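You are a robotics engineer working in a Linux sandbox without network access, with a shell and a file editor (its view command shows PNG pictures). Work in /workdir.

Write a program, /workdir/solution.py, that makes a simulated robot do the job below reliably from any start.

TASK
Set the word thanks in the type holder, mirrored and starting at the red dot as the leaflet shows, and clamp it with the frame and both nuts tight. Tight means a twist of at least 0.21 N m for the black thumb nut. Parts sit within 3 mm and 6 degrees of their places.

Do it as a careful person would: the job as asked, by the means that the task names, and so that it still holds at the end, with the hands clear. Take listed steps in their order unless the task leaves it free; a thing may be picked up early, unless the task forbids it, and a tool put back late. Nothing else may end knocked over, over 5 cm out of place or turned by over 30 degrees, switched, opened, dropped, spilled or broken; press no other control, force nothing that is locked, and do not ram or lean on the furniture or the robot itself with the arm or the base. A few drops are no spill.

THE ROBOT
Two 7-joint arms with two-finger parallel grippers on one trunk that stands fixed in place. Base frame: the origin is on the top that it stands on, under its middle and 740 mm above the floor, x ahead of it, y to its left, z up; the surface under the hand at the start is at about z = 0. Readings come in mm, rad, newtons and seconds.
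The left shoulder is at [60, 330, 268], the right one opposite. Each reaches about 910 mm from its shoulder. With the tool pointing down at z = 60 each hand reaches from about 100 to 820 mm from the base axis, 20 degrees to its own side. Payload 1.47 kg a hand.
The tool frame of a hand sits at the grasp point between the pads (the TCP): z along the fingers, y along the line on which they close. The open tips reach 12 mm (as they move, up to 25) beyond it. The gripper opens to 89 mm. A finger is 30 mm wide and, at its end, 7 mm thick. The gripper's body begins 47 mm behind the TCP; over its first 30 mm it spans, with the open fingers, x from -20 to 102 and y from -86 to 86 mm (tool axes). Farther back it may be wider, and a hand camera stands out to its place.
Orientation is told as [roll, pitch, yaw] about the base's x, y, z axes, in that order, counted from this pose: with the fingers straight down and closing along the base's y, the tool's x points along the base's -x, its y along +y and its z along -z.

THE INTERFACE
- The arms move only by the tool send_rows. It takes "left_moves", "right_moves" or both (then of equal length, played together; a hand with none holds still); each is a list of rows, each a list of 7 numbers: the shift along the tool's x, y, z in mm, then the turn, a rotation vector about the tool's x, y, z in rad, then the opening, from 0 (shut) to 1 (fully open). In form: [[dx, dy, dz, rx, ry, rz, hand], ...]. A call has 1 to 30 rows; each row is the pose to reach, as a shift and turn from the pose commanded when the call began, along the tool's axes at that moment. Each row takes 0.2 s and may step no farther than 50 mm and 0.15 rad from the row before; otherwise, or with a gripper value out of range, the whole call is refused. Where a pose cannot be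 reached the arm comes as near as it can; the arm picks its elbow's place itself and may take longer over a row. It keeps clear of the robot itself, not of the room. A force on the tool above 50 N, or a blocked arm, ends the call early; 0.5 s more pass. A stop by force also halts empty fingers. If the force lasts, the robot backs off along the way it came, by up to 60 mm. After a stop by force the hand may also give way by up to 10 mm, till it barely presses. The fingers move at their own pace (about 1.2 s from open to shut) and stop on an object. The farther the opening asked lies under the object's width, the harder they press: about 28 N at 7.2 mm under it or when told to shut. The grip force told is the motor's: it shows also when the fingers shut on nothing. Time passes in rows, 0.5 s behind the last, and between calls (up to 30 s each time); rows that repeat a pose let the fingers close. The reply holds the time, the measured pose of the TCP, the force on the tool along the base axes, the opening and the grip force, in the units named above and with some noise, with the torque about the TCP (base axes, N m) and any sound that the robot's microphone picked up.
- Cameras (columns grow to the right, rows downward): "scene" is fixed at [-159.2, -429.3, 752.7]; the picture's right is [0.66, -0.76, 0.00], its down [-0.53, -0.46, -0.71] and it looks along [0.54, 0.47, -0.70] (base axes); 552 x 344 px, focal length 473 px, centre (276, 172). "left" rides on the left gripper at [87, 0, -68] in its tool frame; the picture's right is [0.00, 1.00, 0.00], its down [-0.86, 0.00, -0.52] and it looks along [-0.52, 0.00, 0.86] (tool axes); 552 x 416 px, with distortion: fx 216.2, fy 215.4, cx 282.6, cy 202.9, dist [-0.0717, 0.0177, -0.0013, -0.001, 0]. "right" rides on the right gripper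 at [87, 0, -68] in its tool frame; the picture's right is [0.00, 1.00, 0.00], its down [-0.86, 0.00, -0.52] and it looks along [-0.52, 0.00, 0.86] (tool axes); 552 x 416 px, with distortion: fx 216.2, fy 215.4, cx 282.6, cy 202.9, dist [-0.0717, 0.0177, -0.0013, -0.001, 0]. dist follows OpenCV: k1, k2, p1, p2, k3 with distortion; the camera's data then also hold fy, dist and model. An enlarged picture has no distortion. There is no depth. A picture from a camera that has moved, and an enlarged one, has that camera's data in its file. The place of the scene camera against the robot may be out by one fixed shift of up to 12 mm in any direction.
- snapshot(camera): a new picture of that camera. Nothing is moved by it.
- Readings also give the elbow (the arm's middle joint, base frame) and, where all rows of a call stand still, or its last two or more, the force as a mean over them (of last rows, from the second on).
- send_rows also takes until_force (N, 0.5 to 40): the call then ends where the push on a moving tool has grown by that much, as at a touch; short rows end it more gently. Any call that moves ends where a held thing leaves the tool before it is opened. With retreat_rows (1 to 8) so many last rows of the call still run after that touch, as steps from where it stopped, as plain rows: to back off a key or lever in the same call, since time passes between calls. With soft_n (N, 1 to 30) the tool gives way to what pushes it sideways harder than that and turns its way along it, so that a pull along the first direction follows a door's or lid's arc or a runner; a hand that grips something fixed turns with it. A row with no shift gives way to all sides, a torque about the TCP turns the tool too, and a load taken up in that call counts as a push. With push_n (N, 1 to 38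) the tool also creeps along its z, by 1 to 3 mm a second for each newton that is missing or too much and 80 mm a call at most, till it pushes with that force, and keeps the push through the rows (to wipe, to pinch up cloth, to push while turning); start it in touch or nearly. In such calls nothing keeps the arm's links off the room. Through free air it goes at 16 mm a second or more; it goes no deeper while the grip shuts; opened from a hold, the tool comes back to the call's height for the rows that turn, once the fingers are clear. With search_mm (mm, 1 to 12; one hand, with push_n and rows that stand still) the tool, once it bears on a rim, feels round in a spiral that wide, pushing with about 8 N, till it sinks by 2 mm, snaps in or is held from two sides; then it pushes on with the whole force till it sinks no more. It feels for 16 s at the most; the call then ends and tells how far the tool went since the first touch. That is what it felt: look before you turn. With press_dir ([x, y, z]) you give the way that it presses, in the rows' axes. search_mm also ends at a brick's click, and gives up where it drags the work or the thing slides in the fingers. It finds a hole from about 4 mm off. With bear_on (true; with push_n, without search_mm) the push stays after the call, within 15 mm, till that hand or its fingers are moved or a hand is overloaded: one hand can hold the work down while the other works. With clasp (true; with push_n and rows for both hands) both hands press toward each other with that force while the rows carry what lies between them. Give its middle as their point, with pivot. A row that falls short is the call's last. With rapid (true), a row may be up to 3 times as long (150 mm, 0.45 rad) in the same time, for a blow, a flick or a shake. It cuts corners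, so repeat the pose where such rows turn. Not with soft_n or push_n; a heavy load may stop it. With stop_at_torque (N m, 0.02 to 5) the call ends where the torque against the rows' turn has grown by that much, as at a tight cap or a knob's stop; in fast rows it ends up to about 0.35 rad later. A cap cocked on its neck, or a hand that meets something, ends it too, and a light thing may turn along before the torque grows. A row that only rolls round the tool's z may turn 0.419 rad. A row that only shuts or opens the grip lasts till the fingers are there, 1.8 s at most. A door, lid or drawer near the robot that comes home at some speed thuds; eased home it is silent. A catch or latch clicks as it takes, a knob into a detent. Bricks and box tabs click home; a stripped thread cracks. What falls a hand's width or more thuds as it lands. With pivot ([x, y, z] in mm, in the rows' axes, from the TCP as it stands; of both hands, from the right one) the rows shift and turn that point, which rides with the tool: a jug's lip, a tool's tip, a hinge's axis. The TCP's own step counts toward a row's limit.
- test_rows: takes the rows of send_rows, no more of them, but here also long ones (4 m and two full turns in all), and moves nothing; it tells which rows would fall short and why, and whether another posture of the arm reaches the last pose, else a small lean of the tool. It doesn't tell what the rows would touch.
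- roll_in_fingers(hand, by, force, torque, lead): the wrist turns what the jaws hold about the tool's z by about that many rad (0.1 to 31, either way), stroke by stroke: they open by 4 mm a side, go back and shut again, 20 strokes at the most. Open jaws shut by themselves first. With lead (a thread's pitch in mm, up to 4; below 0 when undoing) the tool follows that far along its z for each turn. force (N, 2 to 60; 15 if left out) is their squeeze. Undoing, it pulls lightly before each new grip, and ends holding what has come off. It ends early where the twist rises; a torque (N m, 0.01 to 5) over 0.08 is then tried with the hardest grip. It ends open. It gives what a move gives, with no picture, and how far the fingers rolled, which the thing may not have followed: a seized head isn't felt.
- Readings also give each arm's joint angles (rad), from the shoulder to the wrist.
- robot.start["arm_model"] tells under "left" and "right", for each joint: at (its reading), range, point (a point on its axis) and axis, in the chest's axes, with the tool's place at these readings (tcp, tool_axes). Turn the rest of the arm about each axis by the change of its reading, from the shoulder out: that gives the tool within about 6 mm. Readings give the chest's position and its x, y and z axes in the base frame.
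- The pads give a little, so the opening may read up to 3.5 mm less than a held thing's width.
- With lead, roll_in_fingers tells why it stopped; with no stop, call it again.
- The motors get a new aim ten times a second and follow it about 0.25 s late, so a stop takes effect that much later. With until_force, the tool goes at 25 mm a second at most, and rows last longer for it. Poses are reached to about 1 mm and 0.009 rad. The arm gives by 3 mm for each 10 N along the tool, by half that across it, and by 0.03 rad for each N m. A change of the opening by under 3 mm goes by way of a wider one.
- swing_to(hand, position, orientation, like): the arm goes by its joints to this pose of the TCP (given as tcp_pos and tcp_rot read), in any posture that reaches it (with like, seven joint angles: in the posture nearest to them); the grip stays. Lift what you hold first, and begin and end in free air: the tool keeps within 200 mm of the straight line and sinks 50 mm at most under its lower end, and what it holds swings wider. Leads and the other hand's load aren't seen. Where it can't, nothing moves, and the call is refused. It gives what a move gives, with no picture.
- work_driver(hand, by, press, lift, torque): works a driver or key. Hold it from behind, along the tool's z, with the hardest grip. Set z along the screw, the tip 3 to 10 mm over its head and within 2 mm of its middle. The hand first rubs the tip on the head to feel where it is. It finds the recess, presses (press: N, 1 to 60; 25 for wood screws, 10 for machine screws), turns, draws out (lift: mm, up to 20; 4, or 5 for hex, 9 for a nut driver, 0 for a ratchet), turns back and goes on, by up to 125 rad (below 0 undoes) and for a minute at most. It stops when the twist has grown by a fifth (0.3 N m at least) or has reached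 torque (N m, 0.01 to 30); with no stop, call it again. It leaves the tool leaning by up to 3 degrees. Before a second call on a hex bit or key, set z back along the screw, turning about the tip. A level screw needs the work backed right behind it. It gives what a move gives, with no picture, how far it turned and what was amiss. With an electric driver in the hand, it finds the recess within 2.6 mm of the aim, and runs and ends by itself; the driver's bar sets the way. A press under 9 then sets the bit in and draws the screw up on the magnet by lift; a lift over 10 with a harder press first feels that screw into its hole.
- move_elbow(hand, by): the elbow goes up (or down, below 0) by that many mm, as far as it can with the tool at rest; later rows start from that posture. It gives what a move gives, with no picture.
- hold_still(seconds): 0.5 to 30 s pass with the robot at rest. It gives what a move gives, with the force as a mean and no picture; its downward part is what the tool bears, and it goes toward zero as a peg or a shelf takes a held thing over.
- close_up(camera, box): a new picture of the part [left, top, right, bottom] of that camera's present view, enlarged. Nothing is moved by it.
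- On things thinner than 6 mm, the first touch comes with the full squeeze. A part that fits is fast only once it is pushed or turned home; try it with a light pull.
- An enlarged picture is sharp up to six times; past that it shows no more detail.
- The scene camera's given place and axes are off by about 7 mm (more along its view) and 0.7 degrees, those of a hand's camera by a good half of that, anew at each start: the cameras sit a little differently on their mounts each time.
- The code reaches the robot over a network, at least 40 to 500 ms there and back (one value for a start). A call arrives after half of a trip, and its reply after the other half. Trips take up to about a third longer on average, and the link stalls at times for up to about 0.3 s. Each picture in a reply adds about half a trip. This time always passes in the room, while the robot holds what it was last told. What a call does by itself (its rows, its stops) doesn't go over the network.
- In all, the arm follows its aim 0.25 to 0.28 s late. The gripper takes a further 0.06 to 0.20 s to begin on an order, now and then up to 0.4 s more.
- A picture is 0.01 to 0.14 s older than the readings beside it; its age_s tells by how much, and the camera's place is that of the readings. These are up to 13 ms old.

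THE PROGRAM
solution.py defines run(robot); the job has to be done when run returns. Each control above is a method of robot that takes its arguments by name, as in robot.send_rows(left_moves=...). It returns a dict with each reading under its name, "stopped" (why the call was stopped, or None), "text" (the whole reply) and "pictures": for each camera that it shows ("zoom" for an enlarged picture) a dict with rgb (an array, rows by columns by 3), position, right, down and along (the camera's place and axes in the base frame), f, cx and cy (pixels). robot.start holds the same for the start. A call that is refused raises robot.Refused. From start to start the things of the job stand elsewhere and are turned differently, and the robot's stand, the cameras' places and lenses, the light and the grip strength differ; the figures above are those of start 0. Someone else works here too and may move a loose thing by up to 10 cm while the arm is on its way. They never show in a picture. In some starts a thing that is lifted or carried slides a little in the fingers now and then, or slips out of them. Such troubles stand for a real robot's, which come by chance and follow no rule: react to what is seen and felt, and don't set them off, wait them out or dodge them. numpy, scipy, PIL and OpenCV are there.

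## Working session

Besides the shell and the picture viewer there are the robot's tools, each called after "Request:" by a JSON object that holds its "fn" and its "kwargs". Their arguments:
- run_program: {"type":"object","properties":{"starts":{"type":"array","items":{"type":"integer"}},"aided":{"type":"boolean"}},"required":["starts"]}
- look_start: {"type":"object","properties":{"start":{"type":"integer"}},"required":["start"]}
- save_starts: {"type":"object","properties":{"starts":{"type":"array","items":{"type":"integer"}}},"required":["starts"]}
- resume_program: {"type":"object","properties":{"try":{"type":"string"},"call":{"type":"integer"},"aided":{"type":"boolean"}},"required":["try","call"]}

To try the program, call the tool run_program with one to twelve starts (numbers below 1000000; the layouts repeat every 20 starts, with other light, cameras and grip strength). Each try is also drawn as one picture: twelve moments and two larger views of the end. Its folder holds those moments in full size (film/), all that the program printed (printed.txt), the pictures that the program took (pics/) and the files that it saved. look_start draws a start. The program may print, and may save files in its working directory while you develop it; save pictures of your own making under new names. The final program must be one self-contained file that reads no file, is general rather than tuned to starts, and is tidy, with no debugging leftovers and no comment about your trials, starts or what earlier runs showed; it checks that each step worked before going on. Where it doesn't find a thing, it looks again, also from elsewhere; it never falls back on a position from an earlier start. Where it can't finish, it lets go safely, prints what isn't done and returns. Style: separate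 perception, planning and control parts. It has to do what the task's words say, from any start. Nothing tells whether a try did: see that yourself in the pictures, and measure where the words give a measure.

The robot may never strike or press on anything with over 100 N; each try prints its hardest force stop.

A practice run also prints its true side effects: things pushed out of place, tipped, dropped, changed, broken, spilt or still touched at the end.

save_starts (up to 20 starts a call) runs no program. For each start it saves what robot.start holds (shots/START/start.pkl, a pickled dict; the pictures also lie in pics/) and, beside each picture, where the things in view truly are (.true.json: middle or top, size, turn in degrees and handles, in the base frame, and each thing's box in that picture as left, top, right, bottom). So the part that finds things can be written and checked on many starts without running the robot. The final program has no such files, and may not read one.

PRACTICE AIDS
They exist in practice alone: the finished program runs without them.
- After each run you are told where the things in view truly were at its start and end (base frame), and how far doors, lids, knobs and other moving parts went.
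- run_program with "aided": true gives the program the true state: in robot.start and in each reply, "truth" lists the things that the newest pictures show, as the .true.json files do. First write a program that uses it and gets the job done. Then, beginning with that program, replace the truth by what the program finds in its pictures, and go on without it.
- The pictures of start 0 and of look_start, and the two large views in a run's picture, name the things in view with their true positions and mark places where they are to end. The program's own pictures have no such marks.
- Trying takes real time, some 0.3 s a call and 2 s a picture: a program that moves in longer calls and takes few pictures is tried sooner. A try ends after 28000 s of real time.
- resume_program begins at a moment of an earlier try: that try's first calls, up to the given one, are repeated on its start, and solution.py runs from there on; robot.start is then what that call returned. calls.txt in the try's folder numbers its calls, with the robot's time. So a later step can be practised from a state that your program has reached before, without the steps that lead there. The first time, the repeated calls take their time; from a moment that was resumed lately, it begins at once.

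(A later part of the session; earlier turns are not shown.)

```bash
cd /workdir; cat src/d_arm.py src/e_plan.py
```

```text
# ======================================================================================
# Planning: the arms
# ======================================================================================

def chain(start, end, radii):
    """Balls (centre and radius) along a line."""
    return np.c_[np.linspace(start, end, len(radii)), radii]


def ball_room(first, second):
    return (length(first[:, None, :3] - second[:, :3]) - first[:, 3:] - second[:, 3]).min()


class Arm:
    """The kinematics of one arm in its elbow-up posture."""

    FREE_JOINTS = [0, 1, 3, 4, 5, 6]
    HAND_BALLS = np.array([(0, 0, -255, 46), (0, 0, -205, 46), (0, 0, -155, 48), (0, 0, -115, 56), (12, 0, -70, 56),
                           (0, -30, -30, 35), (0, 30, -30, 35), (0, -12, 14, 29), (0, 12, 14, 29), (91, 0, -80, 27)])

    def __init__(self, model, chest):
        self.zero = np.array(model["at"])
        self.points = moved(chest, model["point"])
        self.axes = unit(np.array(model["axis"]) @ chest[:3, :3].T)
        self.tool = chest @ rigid(np.transpose(model["tool_axes"]), model["tcp"])
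        self.shoulder = self.points[0]

    def forward(self, joints):
        """The tool's pose, and each joint's place and axis."""
        axes, origin = np.eye(3), np.zeros(3)
        places, directions = np.empty((7, 3)), np.empty((7, 3))
        for i, (point, axis) in enumerate(zip(self.points, self.axes)):
            places[i], directions[i] = axes @ point + origin, axes @ axis
            axes = axes @ spin(axis * (joints[i] - self.zero[i]))
            origin = places[i] - axes @ point
        return rigid(axes, origin) @ self.tool, places, directions

    def first_guess(self, goal):
        reach = moved(goal, (0, 0, -250)) - self.shoulder
        joints = np.array([np.arctan2(reach[1], reach[0]) * self.axes[0, 2], 0, 0, 2, 0, 1.2, 0])
        pose, _, directions = self.forward(joints)
        joints[6] = np.arctan2(np.cross(pose[:3, 0], goal[:3, 0]) @ directions[6],
                               pose[:3, 0] @ goal[:3, 0])
        return joints

    def solve(self, goal, seed=None):
        """Joint angles that reach a pose, or None."""
        joints = self.first_guess(goal) if seed is None else seed.copy()
        for _ in range(40):
            pose, places, directions = self.forward(joints)
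            twist = cv2.Rodrigues(goal[:3, :3] @ pose[:3, :3].T)[0].ravel()
            error = np.r_[(goal[:3, 3] - pose[:3, 3]) / 300, twist]
            if length(error) < 0.004:
                if seed is None:
                    joints[[4, 6]] = (joints[[4, 6]] + np.pi) % (2 * np.pi) - np.pi
                return joints
            slopes = np.c_[np.cross(directions, pose[:3, 3] - places) / 300, directions]
            slopes = slopes[self.FREE_JOINTS]
            step = np.linalg.solve(slopes @ slopes.T + 1e-3 * np.eye(6), slopes @ error)
            joints[self.FREE_JOINTS] += step * min(1, 0.35 / abs(step).max())
        return None

    def balls(self, joints):
        """Balls round the column and shoulder, the upper arm, the forearm and the hand, as wide as
        the room that the robot keeps from itself."""
        tool, (shoulder, _, _, elbow, _, wrist, _), axes = self.forward(joints)
        return (np.r_[chain(shoulder * (1, 1, 0) + (14, 0, 0), shoulder, [60] * 9),
                      chain(shoulder - 71 * axes[1], shoulder + 71 * axes[1], [72] * 5)],
                chain(shoulder, elbow, [70] * 6),
                np.r_[chain(elbow, wrist, (75, 55, 48, 46, 42, 50)),
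                      chain(wrist - 35 * axes[5], wrist + 35 * axes[5], (42, 42))],
                np.c_[moved(tool, self.HAND_BALLS[:, :3]), self.HAND_BALLS[:, 3]])

    def rooms(self, joints, obstacles, other_arm):
        """How far the forearm is from the obstacles, and the arm from its column and the other arm's balls."""
        column, upper, forearm, hand = self.balls(joints)
        return np.array([min((obstacle.distance(forearm[:, :3]) - forearm[:, 3]).min() for obstacle in obstacles),
                         min(ball_room(np.r_[forearm, hand], column),
                             ball_room(np.r_[upper, forearm, hand], np.vstack(other_arm)))])

    @staticmethod
    def strain(joints):
        """0 for an easy posture, rising toward the joints' ends; infinite beyond them."""
        excess = np.array([(joints[3] - 2.7) / 0.4, (0.9 - joints[3]) / 0.4,
                           (abs(joints[4]) - 1.2) / 1.2, (0.45 - joints[5]) / 0.35,
                           (abs(joints[6]) - 2.3) / 0.6]).clip(0)
        return np.inf if excess.max() > 1 else float(excess @ excess)


# ======================================================================================
# Planning: grips and moves
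# ======================================================================================

FINGER_PLAY = 10.0  # how much wider than a part the fingers open
STAND_OFF = 70.0  # from how far behind a grip the part is looked at
STEEPEST_TOOL = 66.0
CARRY_HEIGHT = 22.0  # low, but so that the finger tips clear a part that has fallen from them
DRAG_LENGTH = 40.0
TRAVEL_HEIGHTS = (110, 0, 150, 200, 270)  # the usual one first
SIDESTEPS = at_height(ring(80, 6)[:, ::-1], 15)
DETOURS = [(-55, 400, 160), (-40, 290, 200), (-25, 240, 220), (0, 240, 200), (25, 240, 200)]  # bearing, radius, height


@dataclass(eq=False)
class Grip:
    """The tool's pose in a part's frame and the width that the fingers close on."""

    tool: np.ndarray
    width: float
    weakness: float = 0.0


@dataclass(eq=False)
class Move:
    """A hand takes a part to its seat or, with a goal, sets it down elsewhere."""

    cost: float
    hand: "Hand"
    grip: Grip
    goal: np.ndarray = None

    def __lt__(self, other):
        return self.cost < other.cost


NO_MOVE = Move(np.inf, None, None)
EASY, HARD = 1.8, 3.5  # costs from which one more move, or several, are worth a thought


def effort(first, last):
    """About how many seconds a swing between two postures takes."""
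    return 0.8 + abs(last - first).max()


def round_shoulder(hand, bearing, radius, height, yaw):
    """An upright tool pose, given from the hand's shoulder; the bearing counts outward."""
    return (shift(*hand.arm.shoulder[:2]) @ turn("z", hand.sign * bearing) @ shift(radius, 0, height)
            @ turn("z", hand.sign * yaw) @ DOWN)


def setting_grips(shape):
    """Grips from above with which a part can be seated."""
    if shape is NUT:
        width, x, tips, turns = NUT_FLATS, 0, (4.5, 6.5, 8.5), yaws(30)
    elif shape is FRAME:
        width, x, tips, turns = FRAME_WIDTH, 0, (-2.5, 1.2), yaws(180)
    else:  # the fingers stay clear of the side that is to meet the letter before
        width, x, tips, turns = TYPE_DEPTH, shape.corners[:, 0].max() - FINGER_HALF - 3, (16, 20), yaws(180)
    return [Grip(flip @ shift(x, 0, tip + tip_reach(width)) @ yaw @ DOWN, width, 0.3 * rank)
            for flip in yaws(180 if x and shape.symmetry == 2 else 360)
            for yaw in turns for rank, tip in enumerate(tips)]


def side_attitudes(shape):
    """The attitudes in which a part lies on a side, halfway between upside down and upright."""
    return [] if shape is FRAME else [turn("y", 90) @ yaw for yaw in yaws(60 if shape is NUT else 180)]


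def grip_faces(shape):
    """Pairs of opposite faces: their middle with y across them, their distance and half sizes."""
    if shape is NUT:
        return [(shift(z=8.5) @ yaw, NUT_FLATS, (3, 5)) for yaw in yaws(30, 180)]
    if shape is FRAME:
        return [(shift(x, y, FRAME_HEIGHT / 2), FRAME_WIDTH - 2 * abs(y), (12, 2))
                for x, y in ((0, 0), (-30, 0), (30, 0), (0, -17), (0, 17))]
    half, body = shape.corners[:, 0].max(), shift(z=(FOOT_HEIGHT + TYPE_HEIGHT) / 2)
    return [(body, TYPE_DEPTH, (half, 11)), (shift(z=FOOT_HEIGHT / 2), FOOT_DEPTH, (half, 6)),
            (shift(z=TYPE_HEIGHT / 2) @ turn("z", 90), 2 * half, (TYPE_DEPTH / 2, 16)),
            (shift(z=LETTER_HEIGHT / 2) @ turn("x", 90), LETTER_HEIGHT, (half - 2, 8))]


def turning_grips(part, attitude, obstacles):
    """Grips with which a part can be taken as it lies and set down in another attitude."""
    ground = Part(part.shape, attitude).lowest
    for middle, width, (half_x, half_z) in grip_faces(part.shape):
        face = moved(middle, grid(np.linspace(-half_x, half_x, 9), [0], np.linspace(-half_z, half_z, 9)))
        fingers = Shape("fingers", gripper_shape(width + 7).solids[:4])
        for roll in np.arange(0, 360, 7.5):
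            tool = middle @ turn("y", roll)
            if max(tilt(pose @ tool @ DOWN) for pose in (part.pose, attitude)) > STEEPEST_TOOL:
                continue
            options = []
            for aside, depth in grid(np.arange(-16, 17, 4), np.arange(-6, 13)):
                pose = tool @ shift(aside, 0, depth - tip_reach(width))
                x, _, z = moved(inverse(pose), face).T
                options.append((np.mean((abs(x) < 14) & (z < tip_reach(width) - 1)) - abs(aside) / 400, pose))
            for cover, pose in sorted(options, key=lambda option: -option[0]):
                points = moved(pose, fingers.cloud)
                if (cover > 0.18 and moved(attitude, points)[:, 2].min() > ground + 2.5
                        and moved(part.pose, points)[:, 2].min() > 2
                        and Part(fingers, pose).distance(part.shape.cloud).min() > 3
                        and clearance(Part(fingers, part.pose @ pose), obstacles) > 2):
                    yield from (Grip(pose @ yaw, width, 1 - cover) for yaw in yaws(180))
                    break


def pressing_grips(part):
    """Tool poses at which the shut finger tips rest on a part."""
    points = part.cloud[length((part.cloud - part.middle)[:, :2]) < part.shape.radius / 8 + 6]
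    top = points[points[:, 2] > points[:, 2].max() - 1.5].mean(0)
    tips = at_height(rectangle(FINGER_HALF - 2, 6), tip_reach(0))
    for lean, bearing, yaw in itertools.product((0, 25, 45), yaws(30), yaws(90)):
        axes = bearing @ turn("y", lean) @ yaw @ DOWN
        corners = moved(axes, tips)
        contact = corners[corners[:, 2] < corners[:, 2].min() + 0.1].mean(0)
        yield Grip(inverse(part.pose) @ shift(*top - contact) @ axes, 0)


class Roadmap:
    """Finds ways that keep an arm and its load clear of everything. A stop is (tool pose, joints)."""

    def __init__(self, hand, obstacles, other_arm, things):
        self.hand, self.arm, self.obstacles, self.other_arm = hand, hand.arm, obstacles, other_arm
        self.barred = []  # poses that the robot has refused
        self.footprints = hand.load and KDTree(np.vstack([part.cloud[:, :2] for part in things]))

    def room(self, joints):
        """The distances from the obstacles and from the robot itself."""
        tool = self.arm.forward(joints)[0]
        least = min(clearance(body.carried(tool), self.obstacles) for body in self.hand.bodies)
        return np.minimum(self.arm.rooms(joints, self.obstacles, self.other_arm), (least, np.inf))

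    def free(self, first, last):
        start, end = self.room(first), self.room(last)
        least = np.minimum(start - 2, 0.6 * np.minimum(start, end).clip(0, (20, 10)))
        postures = np.linspace(first, last, int(10 * effort(first, last)))[1:-1]
        return all(end > least) and all(all(self.room(joints) > least) for joints in postures)

    def hazard(self, first, last):
        """The cost of the length of a leg, and more of that on which the load hangs over other things."""
        if not self.hand.load:
            return 0.0
        track = np.array([self.arm.forward(joints)[0][:2, 3] for joints in np.linspace(first, last, 12)])
        exposed = ramp(self.footprints.query((track[1:] + track[:-1]) / 2)[0], 35, 15)
        return length(np.diff(track, axis=0)) @ (1 + 12 * exposed) / 400

    def stops(self, poses):
        pairs = [(pose, self.arm.solve(pose)) for pose in poses if not any(near(pose, bar, 1, 1) for bar in self.barred)]
        return [(pose, joints) for pose, joints in pairs if joints is not None and self.arm.strain(joints) < np.inf]

    def above(self, pose, joints):
        """The stops straight above one that can be reached from it."""
        poses = [shift(z=rise) @ pose for rise in {max(0.0, z - pose[2, 3]) for z in TRAVEL_HEIGHTS}]
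        pairs = [(pose, self.arm.solve(pose, joints)) for pose in poses]
        return [(pose, raised) for pose, raised in pairs if raised is not None and self.free(joints, raised)]

    def route(self, goal):
        """The quickest way: the hand rises to the first stop, swings to the others and sinks to the goal."""
        hand = self.hand
        detours = [round_shoulder(hand, *detour, yaw) for detour in DETOURS for yaw in (90, 180, 270)]
        detours += [shift(*step) @ pose for step in SIDESTEPS for pose in (hand.aim, goal)]
        ends = self.stops(pose for end in self.stops([goal]) for pose, _ in self.above(*end))
        targets = ends + [stop for stop in self.stops(detours) if min(self.room(stop[1])) > 5]
        stops = targets + self.above(hand.aim, hand.joints)
        climbs = [abs(pose[2, 3] - TRAVEL_HEIGHTS[0]) / 100 for pose, _ in stops]
        queue, reached = [(0.0, climbs[index], [index]) for index in range(len(targets), len(stops))], set()
        while queue and ends:
            _, spent, way = heapq.heappop(queue)
            joints = stops[way[-1]][1]
            if way[-1] in reached or len(way) > 1 and not self.free(stops[way[-2]][1], joints):
                continue
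            if way[-1] < len(ends):
                return [stops[index] for index in way]
            reached.add(way[-1])
            for index, (_, posture) in enumerate(targets):
                total = spent + effort(joints, posture) + self.hazard(joints, posture)
                rest = climbs[index] if index < len(ends) else effort(posture, ends[0][1])
                heapq.heappush(queue, (total + rest, total, way + [index]))
        raise NoWay(f"no free way for the {hand.side} hand")

    def lowest(self, tool, joints):
        """The height to which the tool can sink from a pose to carry its load low."""
        spare = self.hand.load.carried(tool).lowest - BOARD_TOP - CARRY_HEIGHT
        steps = int(np.ceil(spare / 12))
        for _ in range(steps):
            lower = shift(z=-spare / steps) @ tool
            joints = self.arm.solve(lower, joints)
            if joints is None or min(self.room(joints)) < 12:
                break
            tool = lower
        return tool[2, 3]

    def trail(self, goal, stride):
        """Tool poses a stride apart along the route to a goal; a load keeps as low as it can."""
        stops = self.route(goal)
        postures = [stops[0][1]]
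        for (start, first), (end, last) in zip(stops, stops[1:]):
            steps = max(apart(start, end)[0] / stride, abs(last - first).max() / 0.1)
            postures += list(np.linspace(first, last, int(1.2 * steps) + 2)[1:])
        poses = np.array([self.arm.forward(joints)[0] for joints in postures])
        if self.hand.load:
            order = np.arange(len(poses))
            slopes = stride * (abs(order[:, None] - order) - 1).clip(0)
            heights = ([self.lowest(*stop) for stop in zip(poses, postures)] - slopes).max(1)
            poses[:, 2, 3] = np.minimum(poses[:, 2, 3], heights)
        return [*poses, goal]


class Planner:
    """Chooses hands, grips, free places and routes."""

    def __init__(self, scene, hands):
        self.scene, self.hands = scene, hands
        self.failures = []  # (hand, tool pose) of grips that did not work

    def obstacles(self, but=None):
        return [part for part in (self.scene.board, *self.scene.fixtures, *self.scene.things(but)) if part]

    def other(self, hand):
        return next(other for other in self.hands if other is not hand)

    @lru_cache(maxsize=None)
    def parking(self, hand):
        """The free pose that keeps a hand farthest out of the other one's way."""
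        bodies = [Part(hand_shape(FULL_GAP), round_shoulder(hand, bearing, 245, 220, yaw))
                  for bearing in range(-10, 51, 5) for yaw in range(60, 301, 30)]
        return max(bodies, key=lambda body: (min(20, clearance(body, self.scene.fixtures)),
                                             (hand.sign * body.cloud[:, 1]).min())).pose

    @lru_cache(maxsize=None)
    def parked(self, hand):
        return hand.arm.balls(hand.arm.solve(self.parking(hand)))

    def cost(self, hand, tool, gaps, but=None):
        """How awkward a tool pose is; infinite where it cannot be reached or something is in the way."""
        bodies = [Part(hand_shape(round(gap)), tool) for gap in gaps]
        room = min(clearance(body, self.obstacles(but)) for body in bodies)
        joints = hand.arm.solve(tool) if room > 0.5 else None
        if joints is None:
            return np.inf
        rooms = np.minimum(hand.arm.rooms(joints, self.scene.fixtures, self.parked(self.other(hand))),
                           (clearance(bodies[0], self.scene.fixtures), 30))
        crowding = 0.5 / room + (1 - min(rooms) / 30) ** 2 if min(rooms) > 0 else np.inf
        crossing = max(0.0, 100 - hand.sign * tool[1, 3]) / 800
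        failures = sum(other is hand and near(tool, pose, 15, 20) for other, pose in self.failures)
        turning = abs(joints - hand.joints).max() / 30
        return hand.arm.strain(joints) + crowding + crossing + turning + failures + tilt(tool @ DOWN) / 200

    def grip_cost(self, hand, pose, grip, but=None):
        """The cost of holding a part at a pose with a grip, and of the way there."""
        tool, wide = pose @ grip.tool, grip.width + FINGER_PLAY
        cost = self.cost(hand, tool, (wide, grip.width), but)
        return cost if cost == np.inf else max(cost, self.cost(hand, tool @ shift(z=-STAND_OFF), (wide,), but))

    def seating(self, hand, grip, seat, but=None):
        """(cost, twin) for the easiest way to fill a seat with a part held by a grip."""
        return min(((self.grip_cost(hand, self.scene.holder.pose @ twin.pose, grip, but), twin)
                    for twin in seat.twins()), key=lambda pair: pair[0])

    def picks(self, part, grips, count):
        """For each hand the easiest moves that take a part with one of the grips, sorted by cost."""
        moves = []
        for hand in self.hands:
            own = [Move(grip.weakness + self.grip_cost(hand, part.pose, grip, part), hand, grip) for grip in grips]
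            moves += sorted(own)[:count]
        return sorted(move for move in moves if move.cost < np.inf)

    def seating_move(self, part, seat):
        moves = self.picks(part, setting_grips(part.shape), 6) if tilt(part.pose) < UPRIGHT else []
        for move in moves:
            move.cost += self.seating(move.hand, move.grip, seat, part)[0]
        return min(moves, default=NO_MOVE)

    def free_places(self, hand, shape, but=None):
        """Some places on the board with room round them, the handiest first."""
        places = moved(self.scene.board.pose, grid(np.arange(-110, 91, 20), np.arange(-260, 261, 20), [RAIL_TOP - 2]))
        room = np.min([part.distance(places) for part in (*self.scene.fixtures, *self.scene.things(but))], 0)
        merit = room.clip(max=70) - abs(length((places - hand.arm.shoulder)[:, :2]) - 380) / 6
        merit[room < min(35, shape.radius + 10)] = -np.inf
        for _ in range(4):
            if merit.max() > -np.inf:
                place = places[merit.argmax()]
                merit[length(places - place) < 70] = -np.inf
                yield place

    def set_downs(self, hand, shape, grip, attitude, but=None):
        """Poses at which a hand can set a part down in an attitude, the easy ones first."""
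        goals = [rested(shape, yaw @ attitude, place, BOARD_TOP)
                 for place in self.free_places(hand, shape, but) for yaw in yaws(30)]
        goals = [(self.grip_cost(hand, goal.pose, grip, but), goal.pose) for goal in goals
                 if clearance(goal, self.scene.fixtures + self.scene.things(but)) > 5]
        return [pose for cost, pose in sorted(goals, key=itemgetter(0)) if cost < np.inf]

    def turning_move(self, part, attitude, sequel=None):
        """Sets a part down in an attitude, if possible so that the move which the sequel plans is easy."""
        best, good_enough = NO_MOVE, EASY
        for move in self.picks(part, list(turning_grips(part, attitude, self.obstacles(part))), 3):
            for goal in self.set_downs(move.hand, part.shape, move.grip, attitude, part)[:12]:
                after = min(HARD, sequel(Part(part.shape, goal)).cost) if sequel else 0
                best = min(best, Move(max(move.cost, after) + 0.5, move.hand, move.grip, goal))
                good_enough += 0.06
                if best.cost < max(move.cost, good_enough) + 0.6:
                    return best
        return best

    def dragging_move(self, part):
        """Presses the shut fingers on a part and draws it toward more room."""
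        obstacles = self.obstacles(part)
        least = min(0.0, clearance(part, obstacles))
        steps = [step for step in ring(DRAG_LENGTH, 16)
                 if all(clearance(part.carried(shift(*share * step, 2)), obstacles) > least for share in (0.3, 0.6, 1))]
        steps.sort(key=lambda step: -min(other.distance(part.middle + (*step, 0))
                                         for other in obstacles if other is not self.scene.board))
        moves = self.picks(part, list(pressing_grips(part)), 8)
        for step, move in itertools.product(steps, moves):
            goal = shift(*step) @ part.pose
            if self.grip_cost(move.hand, goal, move.grip, part) < np.inf:
                return Move(HARD + move.cost, move.hand, move.grip, goal)
        return NO_MOVE

    def next_move(self, part, seat):
        """Takes a part to its seat. Where that is not easy, stands it or else lays it in a free place."""
        to_seat, stand_up = partial(self.seating_move, seat=seat), partial(self.turning_move, attitude=np.eye(4))
        best = to_seat(part)
        if best.cost > EASY:
            best = min(best, stand_up(part, sequel=part.shape is seat.shape and to_seat))
        for attitude in side_attitudes(part.shape):
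            if best.cost > HARD:
                best = min(best, self.turning_move(part, attitude, stand_up))
        if best.cost == np.inf and tilt(part.pose) > UPRIGHT:
            best = self.turning_move(part, rigid(part.pose[:3, :3]))
        if best.cost > HARD + 1:
            best = min(best, self.dragging_move(part))
        if best.cost == np.inf:
            raise Setback(f"no hand can reach the {part.shape.name} where it is")
        return best

    def strokes(self, nut):
        """(hand, tool pose, degrees): where and how far a hand can turn a seated nut in one stroke."""
        options = []
        for hand in self.hands:
            tools = [nut.pose @ shift(z=7 + tip_reach(NUT_FLATS)) @ DOWN @ yaw for yaw in yaws(15)]
            costs = [self.grip_cost(hand, tool, Grip(np.eye(4), NUT_FLATS + 4)) for tool in tools] * 2
            options += [(max(costs[first:first + steps + 1]) + 4 / steps, hand, tools[first], 15 * steps)
                        for first in range(0, 24, 2) for steps in range(2, 11, 2)]
        cost, *stroke = min(options, key=lambda option: option[0])
        if cost == np.inf:
            raise Setback("no hand has room to turn the nut")
        return stroke

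    def lift(self, hand):
        """The pose to which a hand lifts what it has taken: straight up, or back where that is roomier."""
        return max((shift(z=CARRY_HEIGHT) @ hand.aim, shift(z=5) @ hand.aim @ shift(z=-50)),
                   key=lambda tool: min(10, *(clearance(body.carried(tool), self.obstacles()) for body in hand.bodies)))

    def roadmap(self, hand):
        other = self.other(hand)
        return Roadmap(hand, self.obstacles(), other.arm.balls(other.joints), self.scene.things())
```

```bash
cd /workdir; cat src/f_hand.py; cat dev/z_debug.py dev/build.sh
```

```text
# ======================================================================================
# Control: one hand
# ======================================================================================

def paced(poses, stride):
    """The way along poses, without the first, in steps of a stride (mm and degrees) at most."""
    way = []
    for start, end in zip(poses, poses[1:]):
        steps = int(max(np.array(apart(start, end)) / (stride, min(8, stride)))) + 1
        way += [between(start, end, (step + 1) / steps) for step in range(steps)]
    return way


class Hand:
    """Moves one arm by rows, keeps track of its commanded pose and takes its pictures."""

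    MOST_ROWS = 30

    def __init__(self, robot, side):
        start = robot.start
        self.robot, self.side, self.reading = robot, side, start
        self.arm = Arm(start["arm_model"][side], rigid(np.transpose(start["chest axes"]), start["chest position"]))
        self.sign = float(np.sign(self.arm.shoulder[1]))
        self.camera = Camera(start["pictures"][side])
        self.aim, self.opening, self.settled = self.pose, self.gap, False
        self.load = None  # the held part, in the tool's frame
        self.source = None  # the pose at which that part was taken

    def value(self, name):
        return self.reading[f"{self.side}_{name}"]

    @property
    def pose(self):
        return rigid(Rotation.from_euler("xyz", self.value("tcp_rot")).as_matrix(), self.value("tcp_pos")) @ DOWN

    @property
    def gap(self):
        return self.value("finger_gap")

    @property
    def twist(self):
        """The torque (N m) with which the tool turns what it holds about its z."""
        return -float(self.pose[:3, 2] @ self.value("wrist_torque"))

    @property
    def joints(self):
        return np.array(self.value("joint angles"))

    @property
    def bodies(self):
        """The hand and its load, in the tool's frame."""
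        return [Part(hand_shape(round(self.gap)), np.eye(4))] + [self.load] * bool(self.load)

    @property
    def grip(self):
        return Grip(inverse(self.load.pose), self.gap)

    def note(self, reply, aim):
        """Takes in the reply to a move; tells why the move ended early, or None."""
        self.reading, self.settled = reply, False
        reason = reply["stopped"] or ("out of reach" if "out of reach" in reply["text"] else None)
        self.aim = self.pose if reason else aim
        if self.load and (self.gap < self.opening + 3 or "left the tool" in reply["text"]):
            lost, self.load = self.load, None
            raise Setback(f"the {lost.shape.name} has slipped out of the fingers")
        return reason

    def insist(self, reason):
        if reason:
            raise Setback(f"the {self.side} hand's move ended early ({reason})")

    def send(self, poses, **options):
        """Plays one row for each pose; tells why that ended early, or None."""
        share = float(np.clip(self.opening / FULL_GAP, 0, 1))
        for first in range(0, len(poses), self.MOST_ROWS):
            batch = poses[first:first + self.MOST_ROWS]
            rows = [[*to_step(inverse(self.aim) @ pose).tolist(), share] for pose in batch]
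            reason = self.note(self.robot.send_rows(**{f"{self.side}_moves": rows}, **options), batch[-1])
            if reason:
                return reason
        return None

    def swing(self, goal, joints):
        """Goes by the joints to a pose, in the given posture."""
        orientation = Rotation.from_matrix((goal @ DOWN)[:3, :3]).as_euler("xyz")
        self.insist(self.note(self.robot.swing_to(hand=self.side, position=goal[:3, 3].tolist(),
                                                  orientation=orientation.tolist(), like=joints.tolist()), goal))

    def follow(self, poses, stride):
        self.insist(self.send(paced([self.aim, *poses], stride)))

    def move(self, goal, stride=30.0):
        if not near(self.aim, goal, 0.05, 0.05):
            self.follow([goal], stride)

    def feel(self, goal, force, stride=2.0):
        """Moves gently toward a goal; tells whether a touch ended that early."""
        return self.send(paced([self.aim, goal], stride), until_force=force) is not None

    def search(self, force, radius):
        """Presses along the tool and feels round until the load sinks in."""
        self.send([self.aim] * 10, push_n=force, search_mm=radius)
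        self.aim = self.pose

    def wipe(self, goal, force):
        """Moves to a goal on the same level while pressing down."""
        self.send(paced([self.aim, goal], 4), push_n=force, press_dir=(-UP @ self.aim[:3, :3]).tolist())
        self.aim = self.pose

    def screw(self, degrees, torque, stride):
        """Turns the tool along a thread; tells whether the twist has reached the torque."""
        goal = self.aim @ turn("z", degrees) @ shift(z=THREAD_PITCH * degrees / 360)
        reason = self.send(paced([self.aim, goal], stride), stop_at_torque=torque - min(0.0, self.twist))
        if reason and "torque" not in reason:
            self.insist(reason)
        return bool(reason)

    def trim(self, goal, tolerance=0.4, lever=30.0):
        """Corrects the command until the measured pose is the goal."""
        for _ in range(5):
            self.rest()
            error = to_step(inverse(self.pose) @ goal)
            if max(length(error[:2]), abs(error[2]) / 2, lever * abs(error[5])) < tolerance:
                break
            self.move(self.aim @ from_step(0.8 * error))

    def set_gap(self, gap):
        if abs(self.opening - gap) > 2.5:
            self.opening = gap
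            self.send([self.aim])

    def rest(self):
        if not self.settled:
            self.reading, self.settled = self.robot.hold_still(seconds=0.5), True

    def view(self, box):
        reply = self.robot.close_up(camera=self.side, box=box)
        view = View(reply["pictures"]["zoom"], self.camera, self.gap)
        self.camera.compare(view.reported_tool, self.pose)
        return view

    def look(self, points, margin):
        """An enlarged picture round the points."""
        self.rest()
        return self.view(self.camera.box(self.pose, points, margin))

    def overview(self):
        self.rest()
        return self.view([0, 0, *map(int, self.camera.size)])


# ---- development instrumentation ----
import pickle as _pk, traceback as _tb, time as _time, sys as _sys
np.set_printoptions(precision=1,suppress=True,linewidth=200)
_WH={};_F=[None];_N=[0];_J=[None];_K=[0];_TR=[None]
def _log(*a):
    if _F[0] is None:_F[0]=open('log.txt','w')
    print(*a,file=_F[0],flush=True)
def _st(p): return to_step(p)*[1,1,1,57.3,57.3,57.3]
class _R:
    def __init__(s,r): s._r=r
    def __getattr__(s,k):
        f=getattr(s._r,k)
        if k in('start','Refused'):return f
        def g(**kw):
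            try:r=f(**kw)
            except s._r.Refused as e:_log(_N[0],'SETBACK refused',k,kw.get('hand'),np.array(kw.get('position',0)),str(e)[:150]);raise
            _N[0]+=1
            if r.get('truth'):
                _TR[0]=r['truth']
                for t in r['truth']:
                    c=np.array(t['centre']);old=_WH.setdefault(t['name'],[])
                    if 'left_tcp_pos' not in r or min(length(c-r[h+'_tcp_pos']) for h in('left','right') if True)<55 and max(r['left_grip_force'],r['right_grip_force'])>5:continue
                    if not any(length(c-o)<5 for o in old):
                        if old:_log(_N[0],'TRUTH',t['name'],c,'yaw',t['yaw'],'tilt',t.get('tilt'))
                        old.append(c)
            fr=_sys._getframe(1);h=fr.f_locals.get('self');sd=getattr(h,'side',kw.get('hand'));who=[]
            while fr and len(who)<4:
                if fr.f_code.co_name[0] not in '_<' and fr.f_code.co_name not in('send','swing'):who.append(fr.f_code.co_name)
                fr=fr.f_back
            if k=='test_rows':
                if 'every row' not in r['text']:_log(_N[0],'TEST',r['text'][:300].replace('\n',' '))
            elif k!='close_up' and sd:
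                extra=[l for l in r['text'].split('\n') if not l.startswith(('left_','right_','chest','clock','left joints','right joints'))]
                _log(_N[0],'%.0f'%r['clock'],'<'.join(who[:2]),sd[0],np.array(r[sd+'_tcp_pos']),'F',np.array(r[sd+'_force']),'Tz',r[sd+'_wrist_torque'][2],'gap',r[sd+'_finger_gap'],r[sd+'_grip_force'],np.array(r[sd+'_joint angles'])[[2,3,6]] if k=='swing_to' else '',' | '.join(extra).replace('the force on the tool changed by as much as was asked','touch').split('; the commanded')[0][:400])
            return r
        return g
_vi=View.__init__
def _vinit(s,p,c,g):_vi(s,p,c,g);s.rgb=p['rgb'];s.n=_N[0];s.pic={k:v for k,v in p.items() if k!='rgb'};_V.append(dict(n=s.n,pic=s.pic,gap=g,mount=c.mount,offset=c.offset))
_V=[]
View.__init__=_vinit
def _draw(view,p,text):
    im=np.ascontiguousarray(view.rgb).copy();pl,_,w=facing_edges(p,view.eye)
    for (u,v),ww in zip(view.pixels(moved(p.pose,pl)),w):
        if abs(u)+abs(v)<1e4:cv2.circle(im,(int(u*16),int(v*16)),12,(255,0,0) if ww>.45 else (0,255,255),-1,cv2.LINE_AA,4)
    cv2.putText(im,text,(4,16),0,0.55,(255,0,0),2);return im
_IM=[]
def _wrap(name):
    f=globals()[name]
    def _g(views,*a,**k):
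        _K[0]+=1;t0=_time.process_time()
        try:q,p=f(views,*a,**k)
        finally:_K[0]-=1
        if not _K[0]:
            who=_sys._getframe(1).f_code.co_name;v=views[0];H=_J[0].scene.holder
            rel=inverse(v.tool)@p.pose@DOWN if who=='measure_load' else inverse(H.pose)@p.pose if H and who not in('inspect','find_small_things') else p.pose
            tr=[t for t in _TR[0] or [] if length(np.array(t['centre'])[:2]-p.middle[:2])<12 and p.shape.name.lower() in t['name']]
            _log(_N[0],'  SEE',who,p.shape.name,'%.2f'%q,_st(rel),'tilt %.1f'%tilt(rel),'cpu %.1f'%(_time.process_time()-t0),*[('err',p.middle-t['centre']) for t in tr])
            _IM.append(dict(n=v.n,who=who,name=p.shape.name,q=q,pose=p.pose,jpg=cv2.imencode('.jpg',_draw(v,p,'%d %s %s %.2f'%(v.n,who,p.shape.name,q))[...,::-1],[1,80])[1],pic=v.pic,gap=v.gap,mount=v.camera.mount,offset=v.camera.offset))
        return q,p
    globals()[name]=_g
for _n in('best_match','identify','settle_holder'):_wrap(_n)
_si=Setback.__init__
def _sinit(s,*a):_si(s,*a);_log(_N[0],'SETBACK',*a)
Setback.__init__=_sinit
_sc=score
def score(p,v,o=()):
    q=_sc(p,v,o);who=_sys._getframe(1).f_code.co_name
    if who=='sees':
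        _log(_N[0],'  SEE',who,p.shape.name,'%.2f'%q,'moved',p.middle-_sys._getframe(1).f_locals['part'].middle);_IM.append(dict(n=v[0].n,who=who,name=p.shape.name,q=q,pose=p.pose,jpg=cv2.imencode('.jpg',_draw(v[0],p,'%d %s %s %.2f'%(v[0].n,who,p.shape.name,q))[...,::-1],[1,80])[1]))
    return q
_nm=Planner.next_move
def _next(s,part,seat):
    t0=_time.process_time();m=_nm(s,part,seat);_log(_N[0],'PLAN',part.shape.name,part.middle,m.hand.side,'cost %.2f'%m.cost,'w',m.grip.width,'weak %.2f'%m.grip.weakness,'tooltilt %.0f'%tilt(part.pose@m.grip.tool@DOWN),None if m.goal is None else (m.goal[:3,3],round(tilt(m.goal))),'cpu %.1f'%(_time.process_time()-t0));return m
Planner.next_move=_next
_ji=Job.__init__
def _jinit(s,r):_J[0]=s;_ji(s,r)
Job.__init__=_jinit
_run=run
MOST_SETBACKS=4
_print=print
def print(*a,**k):
    if k:return _print(*a,**k)
    _print(str(a[0])[:90],*a[1:])
def run(robot):
    try:_run(_R(robot))
    except BaseException as e:_log(_tb.format_exc());print('CRASH',repr(e)[:200])
    finally:
        _log('END cpu',_time.process_time());_pk.dump(_IM,open('seen.pkl','wb'));_pk.dump(_V,open('views.pkl','wb'))
#!/bin/bash
# build.sh [extra dev files]  (no args: final build)
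cd /workdir; cat src/*.py "$@" > solution.py; python3 -c "import solution" && wc -l solution.py; rm -rf __pycache__
```

```bash
cd /workdir; cat src/g_job.py
```

```text
# ======================================================================================
# Control: the job
# ======================================================================================

SQUEEZE = 12.0  # how much narrower than a part the fingers are told to close
SNUG_TWIST = 0.12  # N m; tells that a nut has come down on the frame
TIGHT_TWISTS = (0.35, 0.3, 0.26, 0.24)  # N m; the lower ones are for fingers that slip before the first
CARRY_STRIDE = 14.0
MOST_SETBACKS = 8
LOOKOUTS = [(300, 170, 180, 10), (290, 160, 90, 0), (270, 170, 10, 10), (290, 200, 250, 10)]  # x, y, yaw, pitch


def height_over(tool, hand):
    """How far a hand stands back from a tool pose, along the tool."""
    return -(inverse(tool) @ hand.pose)[2, 3]


class Job:
    """Looks, moves and checks, step by step."""

    def __init__(self, robot):
        self.robot = robot
        self.hands = [Hand(robot, side) for side in ("left", "right")]
        self.scene = Scene([hand.arm.shoulder for hand in self.hands])
        self.planner = Planner(self.scene, self.hands)
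        self.lookouts = itertools.cycle(LOOKOUTS)
        self.tight = []  # the seats whose nuts are tight

    # ---- getting about ----

    def travel(self, hand, goal):
        """Swings an empty, upright hand to a goal. Any other one keeps to a trail, by rows."""
        roadmap = self.planner.roadmap(hand)
        if hand.load or max(tilt(pose @ DOWN) for pose in (hand.aim, goal)) > 20:
            stride = CARRY_STRIDE if hand.load else 30
            return hand.follow(roadmap.trail(goal, stride), 1.3 * stride)
        while True:
            (start, _), *stops = roadmap.route(goal)
            hand.move(start, stride=20)
            try:
                for pose, joints in stops:
                    hand.swing(pose, joints)
            except self.robot.Refused:
                roadmap.barred.append(pose)
            else:
                return hand.move(goal, stride=15)

    def park(self, hand):
        place = self.planner.parking(hand)
        if not near(hand.aim, place, 10, 10):
            self.travel(hand, place)

    def make_room_for(self, hand):
        self.park(self.planner.other(hand))

    # ---- looking ----

    def prepare(self):
        """Brings the hands over the table and finds each camera's place on its hand."""
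        for hand in sorted(self.hands, key=lambda hand: hand.sign * hand.aim[1, 3]):
            hand.move(rigid(hand.aim[:3, :3], (280, hand.sign * 170, 300)))
        for hand in self.hands:
            self.travel(hand, shift(280, hand.sign * 170, 300) @ turn("z", hand.sign * 90) @ DOWN)
            views = []
            for gap in (TYPE_DEPTH, FULL_GAP):
                hand.set_gap(gap)
                views.append(hand.look(moved(hand.pose, finger_outline(gap).edges[:, :3]), 10))
            calibrate(views)

    def survey(self):
        """Looks over the whole table with both hands and notes where everything is."""
        scene = self.scene
        x, y, yaw, pitch = next(self.lookouts)
        for hand in sorted(self.hands, key=lambda hand: hand.sign * hand.aim[1, 3]):
            self.travel(hand, shift(x, hand.sign * y, 300) @ turn("z", hand.sign * yaw) @ turn("y", pitch) @ DOWN)
            hand.set_gap(FULL_GAP)
        views = [hand.overview() for hand in self.hands]
        if not scene.board:
            quality, board = find_board(views)
            if quality < LIKELY:
                raise Setback("the board was not found")
            scene.board = board
        scene.loose = []
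        self.find_holder(views)
        self.check_next_seat()
        if FRAME_SEAT not in scene.seated:
            self.find_frame(views)
        for own_side in (True, False):
            for hand, view in zip(self.hands, views):
                self.find_small_things(hand, view, lambda place: (hand.sign * place[1] > 0) == own_side)

    def find_holder(self, overviews):
        """Finds the holder. Its ends are told apart by the red dot or, once known, by its last pose."""
        scene, known = self.scene, self.scene.holder
        for hand in self.hands if known else ():
            with suppress(Setback):
                return self.measure_holder(hand)
        first_yaw = heading(known.pose) @ turn("z", -90) if known else np.eye(4)
        for rough in spot_bars(overviews, known.shape if known else HOLDER, shift(z=BOARD_TOP) @ first_yaw)[:3]:
            views = [hand.look(rough.corners, 15) for hand in self.hands]
            quality, holder = max((settle_holder([view], rough, scene.board) for view in views), key=itemgetter(0))
            ends = turned_about(holder, (0, 180))
            redness = [max(dot_redness(view, end) for view in views) for end in ends]
            if quality > LIKELY and (known or abs(redness[0] - redness[1]) > 0.12):
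                scene.holder = holder if known else ends[np.argmax(redness)]
                return None
        raise Setback("the holder with its red dot was not found")

    def check_next_seat(self):
        """Notes a part that has reached its seat in spite of a setback."""
        seat = next((seat for seat in SEATS if seat not in self.scene.seated), None)
        if seat and any(self.sees_seated(hand, seat) for hand in self.hands):
            self.check_next_seat()

    def find_frame(self, overviews):
        for level in (RAIL_TOP, BOARD_TOP):
            rough = spot_bars(overviews, FRAME, shift(z=level))[0]
            for hand in sorted(self.hands, key=lambda hand: length(hand.aim[:3, 3] - rough.middle)):
                if self.inspect(hand, rough):
                    return

    def find_small_things(self, hand, overview, wanted):
        """Takes a close look at each wanted spot that no known thing explains."""
        scene = self.scene
        for place in filter(wanted, spot_small_things(overview, scene.fixtures + scene.things())[:16]):
            if scene.unaccounted() and overview.shows(place[None], scene.things(), 4)[0]:
                view = hand.look(place[None], 42)
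                quality, part = identify([view], place, scene.board, scene.unaccounted(), scene.things())
                if quality > LIKELY and all(length(part.middle - other.middle) > 15 for other in scene.loose):
                    scene.loose.append(part)

    def inspect(self, hand, part):
        """Looks at the place of a loose part; gives what is there now, or None."""
        scene = self.scene
        scene.forget(part)
        view = hand.look(part.corners, 18)
        if part.shape is FRAME:
            guesses = [guess.carried(shift(z=rise)) for guess in turned_about(part, range(-3, 4)) for rise in (-5, 0, 5)]
            quality, seen = best_match([view], guesses, 12, scene.things())
            seen = grounded(seen, view.eye, [scene.board, *scene.fixtures])
        else:
            quality, seen = identify([view], part.middle, scene.board, scene.unaccounted(), scene.things())
        if quality < LIKELY:
            return None
        twins = turned_about(seen, (0, 180)) if tilt(seen.pose) > UPRIGHT and seen.shape is not NUT else seen.twins()
        scene.loose.append(most_like(part.pose, twins))
        return scene.loose[-1]

    def sees(self, hand, part):
        """Whether a loose part is in its place."""
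        views, others = [hand.look(part.corners, 10)], self.scene.things(part)
        seen = fit(part, views, others=others)
        return score(seen, views, others) > 0.8 * LIKELY and length(seen.middle - part.middle) < 6

    def find(self, shape):
        """A loose part of a shape; else a fallen type, which may turn out to be it."""
        for _ in range(5):
            parts = [part for part in self.scene.loose if part.shape is shape]
            if shape in TYPES.values() and not parts:
                parts = [part for part in self.scene.loose if part.shape in TYPES.values() and tilt(part.pose) > UPRIGHT]
            if parts:
                return min(parts, key=lambda part: tilt(part.pose))
            self.survey()
        raise Setback(f"the {shape.name} was not found")

    def measure_holder(self, hand):
        scene = self.scene
        view = hand.look(scene.holder.corners, 8)
        others = scene.loose + ([hand.load.carried(view.tool)] if hand.load else [])
        quality, holder = settle_holder([view], scene.holder, scene.board, others)
        if quality < LIKELY:
            raise Setback("the holder is no longer where it was")
        scene.holder = holder

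    def measure_load(self, hand):
        """Finds how the held part sits in the fingers now; tells whether that worked."""
        def off_centre(part):
            return abs(moved(inverse(view.tool), part.middle)[1] - hand.load.middle[1])

        view = hand.look(hand.load.carried(hand.pose).corners, 8)
        pads = shift(z=15)
        slips = [pads @ turn("y", roll * 22 / hand.load.shape.radius) @ shift(z=sag) @ inverse(pads)
                 for roll in (-16, -8, 0, 8, 16) for sag in (0, 4, 8)]
        between_pads = np.r_[FREE[:3], np.where(abs(hand.load.pose[1, :3]) > 0.9, FREE[3:], 0.003)]
        guesses = [hand.load.carried(view.tool @ slip) for slip in slips]
        fits = [best_of([fit(hand.load.carried(view.tool), [view], spread=between_pads)], [view]),
                best_match([view], guesses, 8, spread=between_pads)]
        quality, part = max(fits, key=lambda pair: pair[0] - off_centre(pair[1]) / 10)
        found = quality > LIKELY and off_centre(part) < 3
        if found:
            hand.load = most_like(hand.load.pose, part.carried(inverse(view.tool)).twins())
        return found

    def sees_seated(self, hand, seat, rises=None):
        """Looks whether a part sits in its seat, or one of the rises above it, and notes that."""
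        scene = self.scene
        scene.fill(seat, None)
        if rises is None:
            rises = np.linspace(0, THREAD_LENGTH, 3) if seat.shape is NUT else (0,)
        places = [seat.carried(scene.holder.pose @ shift(z=rise)) for rise in rises]
        view = hand.look(places[0].corners, 12)
        turns = range(-15, 15, 5) if seat.shape is NUT else (0,)
        found = [best_match([view], turned_about(place, turns), 3, [scene.holder], SAME_LEVEL) for place in places]
        miss, quality, part = min(((length(part.middle - place.middle), quality, part)
                                   for place, (quality, part) in zip(places, found)), key=lambda entry: entry[0])
        if quality > LIKELY and miss < 2.8:
            scene.fill(seat, places[0] if seat.shape is FRAME else part)
        return seat in scene.seated

    # ---- taking and setting down ----

    def fetch(self, seat):
        """Gets the part for a seat into a hand, held so that it can be seated; gives the hand."""
        failures = self.planner.failures
        for _ in range(14):
            part = self.find(seat.shape)
            move = self.planner.next_move(part, seat)
            self.make_room_for(move.hand)
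            failures.append((move.hand, part.pose @ move.grip.tool))
            try:
                part = self.approach(part, move)
            except NoWay:
                continue
            if part and not move.grip.width:
                self.drag(part, move)
                continue
            if part:
                self.pick(move.hand, part, move.grip)
                if move.goal is not None:
                    self.set_down(move.hand, move.goal)
            failures.pop()
            if move.hand.load:
                return move.hand
        raise Setback(f"the {seat.shape.name} could not be taken")

    def approach(self, part, move):
        """Brings the hand over a part and looks; gives the part if the move still suits it, or None."""
        hand, grip = move.hand, move.grip
        hand.set_gap(grip.width + FINGER_PLAY)
        self.travel(hand, part.pose @ grip.tool @ shift(z=-STAND_OFF))
        seen = self.inspect(hand, part)
        suits = (seen and abs(seen.shape.corners - part.shape.corners).max() < 1 and near(seen.pose, part.pose, 6, 10)
                 and (seen.shape is part.shape or move.goal is not None)
                 and self.planner.grip_cost(hand, seen.pose, grip, seen) < np.inf)
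        return seen if suits else None

    def drag(self, part, move):
        """Draws a part out of a tight place with the tips of the shut fingers."""
        hand, tool = move.hand, part.pose @ move.grip.tool
        step = shift(*(move.goal - part.pose)[:2, 3])
        hand.set_gap(0)
        hand.move(shift(z=8) @ tool, stride=10)
        if not hand.feel(shift(z=-5) @ tool, 3, stride=1):
            raise Setback(f"the fingers missed the {part.shape.name}")
        hand.wipe(step @ hand.aim, 5)
        hand.move(hand.aim @ shift(z=-STAND_OFF), stride=15)
        self.inspect(hand, self.scene.replace(part, part.carried(step)))

    def reach_in(self, hand, goal, part=None):
        """Brings the open fingers round a part, after a last look whether it is still there."""
        hand.move(goal @ shift(z=-28), stride=15)
        hand.trim(goal @ shift(z=-28), 1.0)
        if part and not self.sees(hand, part):
            raise Setback(f"the {part.shape.name} is no longer where it was")
        if hand.feel(hand.aim @ shift(z=28), 8, stride=4):
            raise Setback("the fingers met something on their way")
        hand.trim(goal, 0.8)

    def pick(self, hand, part, grip):
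        self.reach_in(hand, part.pose @ grip.tool, part)
        hand.set_gap(grip.width - SQUEEZE)
        if not -4.5 < hand.gap - grip.width < 2:
            hand.set_gap(hand.gap + FINGER_PLAY)
            raise Setback(f"the fingers missed the {part.shape.name}")
        self.scene.forget(part)
        hand.load = max(Part(part.shape, inverse(grip.tool)).twins(), key=lambda twin: abs(twin.pose[1, 1]))
        hand.source = hand.load.carried(hand.pose).pose
        hand.move(self.planner.lift(hand), stride=10)

    def release(self, hand):
        """Opens the fingers and backs off; gives the part as it was left."""
        part, hand.load = hand.load.carried(hand.pose), None
        hand.set_gap(hand.gap + FINGER_PLAY + 2)
        hand.move(hand.aim @ shift(z=-STAND_OFF), stride=15)
        return part

    def set_down(self, hand, goal):
        tool = goal @ inverse(hand.load.pose)
        self.travel(hand, shift(z=CARRY_HEIGHT) @ tool)
        self.measure_load(hand)
        if self.planner.grip_cost(hand, goal, hand.grip) < HARD:
            hand.move(shift(z=CARRY_HEIGHT) @ goal @ hand.grip.tool, stride=8)
        self.inspect(hand, self.put_down(hand))

    def put_down(self, hand):
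        """Lowers the load until it rests, and lets go; gives the part as it was left."""
        height = hand.load.carried(hand.aim).lowest
        if not hand.feel(shift(z=min(0.0, BOARD_TOP + 4 - height)) @ hand.aim, 6, stride=4):
            hand.feel(shift(z=-BOARD_TOP - 6) @ hand.aim, 4, stride=1)
        return self.release(hand)

    def let_go(self, hand):
        """Draws a hand back and sets down whatever it still holds."""
        with suppress(Setback):
            if hand.aim[2, 3] < 100:
                hand.move(hand.aim @ shift(z=-45), stride=8)
        if hand.load:
            for goal in [*self.planner.set_downs(hand, hand.load.shape, hand.grip, np.eye(4))[:3], hand.source]:
                with suppress(NoWay):
                    return self.set_down(hand, goal)
            self.put_down(hand)
        return None

    # ---- seating ----

    def hover(self, hand, seat, offset):
        """Holds the load at an offset from its seat and measures it and the holder there.
        Gives the tool pose for any offset from the seat, along the holder's axes."""
        def tool_for(x=0.0, y=0.0, z=0.0):
            return self.scene.holder.pose @ shift(x, y, z) @ twin.pose @ inverse(hand.load.pose)

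        cost, twin = self.planner.seating(hand, hand.grip, seat.carried(shift(z=2)))
        twin = most_like(twin.pose, seat.twins())
        if cost == np.inf:
            raise Setback(f"the {seat.shape.name} cannot be seated as it is held")
        self.travel(hand, tool_for(*offset))
        if not self.measure_load(hand):
            raise Setback(f"the {seat.shape.name} does not sit in the fingers as it should")
        self.measure_holder(hand)
        return tool_for

    def seat_letter(self, hand, seat):
        """Lowers the type into the pocket a little off the row, then slides it up to it."""
        packed, over_wall = (POCKET_LENGTH - ROW_LENGTH) / 2, WALL_TOP - PLATE_TOP + 3
        for _ in range(4):
            tool_for = self.hover(hand, seat, (-3.5, 0, LETTER_HEIGHT + 10))
            hand.move(tool_for(-3.5, 0, LETTER_HEIGHT + 4), stride=10)
            if not hand.feel(tool_for(-3.5, 0, over_wall), 6, stride=4):
                hand.feel(tool_for(-0.3, 0, over_wall), 6)
                hand.trim(tool_for(-0.3, 0, over_wall), 0.9)
                hand.feel(tool_for(-0.3, 0, -1) @ inverse(tool_for(-0.3, 0, over_wall)) @ hand.aim, 8, stride=1.5)
                hand.rest()
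                if height_over(tool_for(), hand) < 2.2:
                    hand.feel(tool_for(packed + 0.8), 6, stride=0.7)
                    hand.move(tool_for(packed - 0.2))
                    return self.release(hand)
            hand.move(hand.aim @ shift(z=-15), stride=10)
        raise Setback(f"the {seat.shape.name} does not go into the holder")

    def seat_frame(self, hand, seat):
        """Lowers the frame's window over the letters and its holes over the studs."""
        over_letters = PLATE_TOP + LETTER_HEIGHT - BOSS_TOP + 2
        for _ in range(6):
            tool_for = self.hover(hand, seat, (0, 0, over_letters + 8))
            hand.move(tool_for(z=over_letters), stride=4)
            hand.trim(tool_for(z=over_letters), 0.7, lever=STUD_X)
            hand.feel(tool_for(z=-1) @ inverse(tool_for(z=over_letters)) @ hand.aim, 7, stride=1.2)
            hand.rest()
            if height_over(tool_for(), hand) < 2.5:
                return self.release(hand)
            hand.move(tool_for(z=over_letters), stride=4)
        raise Setback("the frame does not go over the letters")

    def seat_nut(self, hand, seat):
        """Feels the nut onto its stud and slides it down to the thread."""
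        for _ in range(4):
            tool_for = self.hover(hand, seat, (0, 0, NUT_HEIGHT + 18))
            hand.move(tool_for(z=NUT_HEIGHT + 2), stride=5)
            hand.trim(tool_for(z=NUT_HEIGHT + 2), 0.8)
            hand.feel(hand.aim @ shift(z=NUT_HEIGHT + 2.5 - THREAD_LENGTH), 6, stride=1)
            if height_over(tool_for(z=THREAD_LENGTH), hand) > 3:
                hand.search(8, 3)
            if height_over(tool_for(z=THREAD_LENGTH), hand) < 3:
                return self.release(hand)
            hand.move(hand.aim @ shift(z=-12), stride=5)
        raise Setback("the nut does not go onto its stud")

    def fill(self, seat):
        hand = self.fetch(seat)
        {FRAME: self.seat_frame, NUT: self.seat_nut}.get(seat.shape, self.seat_letter)(hand, seat)
        if not self.sees_seated(hand, seat):
            raise Setback(f"the {seat.shape.name} does not sit in its place")

    def tighten(self, seat):
        """Runs a nut down stroke by stroke with a light grip, then twists it tight with the hardest."""
        scene = self.scene
        nut = Part(NUT, rigid(scene.seated[seat].pose[:3, :3], seat.pose[:3, 3]))
        hand, start, degrees = self.planner.strokes(nut.carried(scene.holder.pose))
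        self.make_room_for(hand)
        hand.set_gap(NUT_FLATS + FINGER_PLAY)
        self.travel(hand, start @ shift(z=-STAND_OFF))
        on_holder = inverse(scene.holder.pose) @ start
        self.measure_holder(hand)
        start = scene.holder.pose @ on_holder
        self.reach_in(hand, start)

        def stroke(gap, degrees, torque, stride):
            hand.move(start)
            hand.set_gap(gap)
            if abs(hand.gap - NUT_FLATS) > 2.5:
                raise Setback("the fingers missed the nut")
            reached = hand.screw(degrees, torque, stride)
            hand.set_gap(NUT_FLATS + FINGER_PLAY - 2)
            return reached

        strokes = range(int(1.5 * THREAD_LENGTH / THREAD_PITCH * 360 / degrees))
        tight = any(any(stroke(NUT_FLATS - 4.5, degrees, SNUG_TWIST, 8) for _ in strokes) and stroke(0, 30, torque, 1.2)
                    for torque in TIGHT_TWISTS)
        hand.move(hand.aim @ shift(z=-STAND_OFF), stride=15)
        scene.fill(seat, nut.carried(scene.holder.pose))
        self.measure_holder(hand)
        if not (tight and self.sees_seated(hand, seat, rises=(0,))):
            raise Setback("the nut has not come down tight")
        self.tight.append(seat)

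    def work(self):
        for hand in self.hands:
            self.let_go(hand)
        if not self.scene.board:
            self.prepare()
        self.survey()
        for seat in SEATS:
            if seat not in self.scene.seated:
                self.fill(seat)
            if seat in NUT_SEATS and seat not in self.tight:
                self.tighten(seat)

    def withdraw(self):
        for hand in self.hands:
            with suppress(Setback, self.robot.Refused):
                self.let_go(hand)
                if self.scene.board:
                    self.park(hand)

    def undone(self):
        return ([f"the {seat.shape.name} is not in its place" for seat in SEATS if seat not in self.scene.seated]
                + ["a nut is not tight" for seat in NUT_SEATS if seat not in self.tight])


def run(robot):
    job = Job(robot)
    setbacks = Counter()  # for each stage of the job
    while job.undone() and setbacks[len(job.undone())] < MOST_SETBACKS:
        try:
            job.work()
        except (Setback, robot.Refused) as setback:
            print(f"Setback: {setback}.")
            setbacks[len(job.undone())] += 1
    job.withdraw()
    print("Not done: " + "; ".join(job.undone()) + "." if job.undone() else "The word is set and clamped.")
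```

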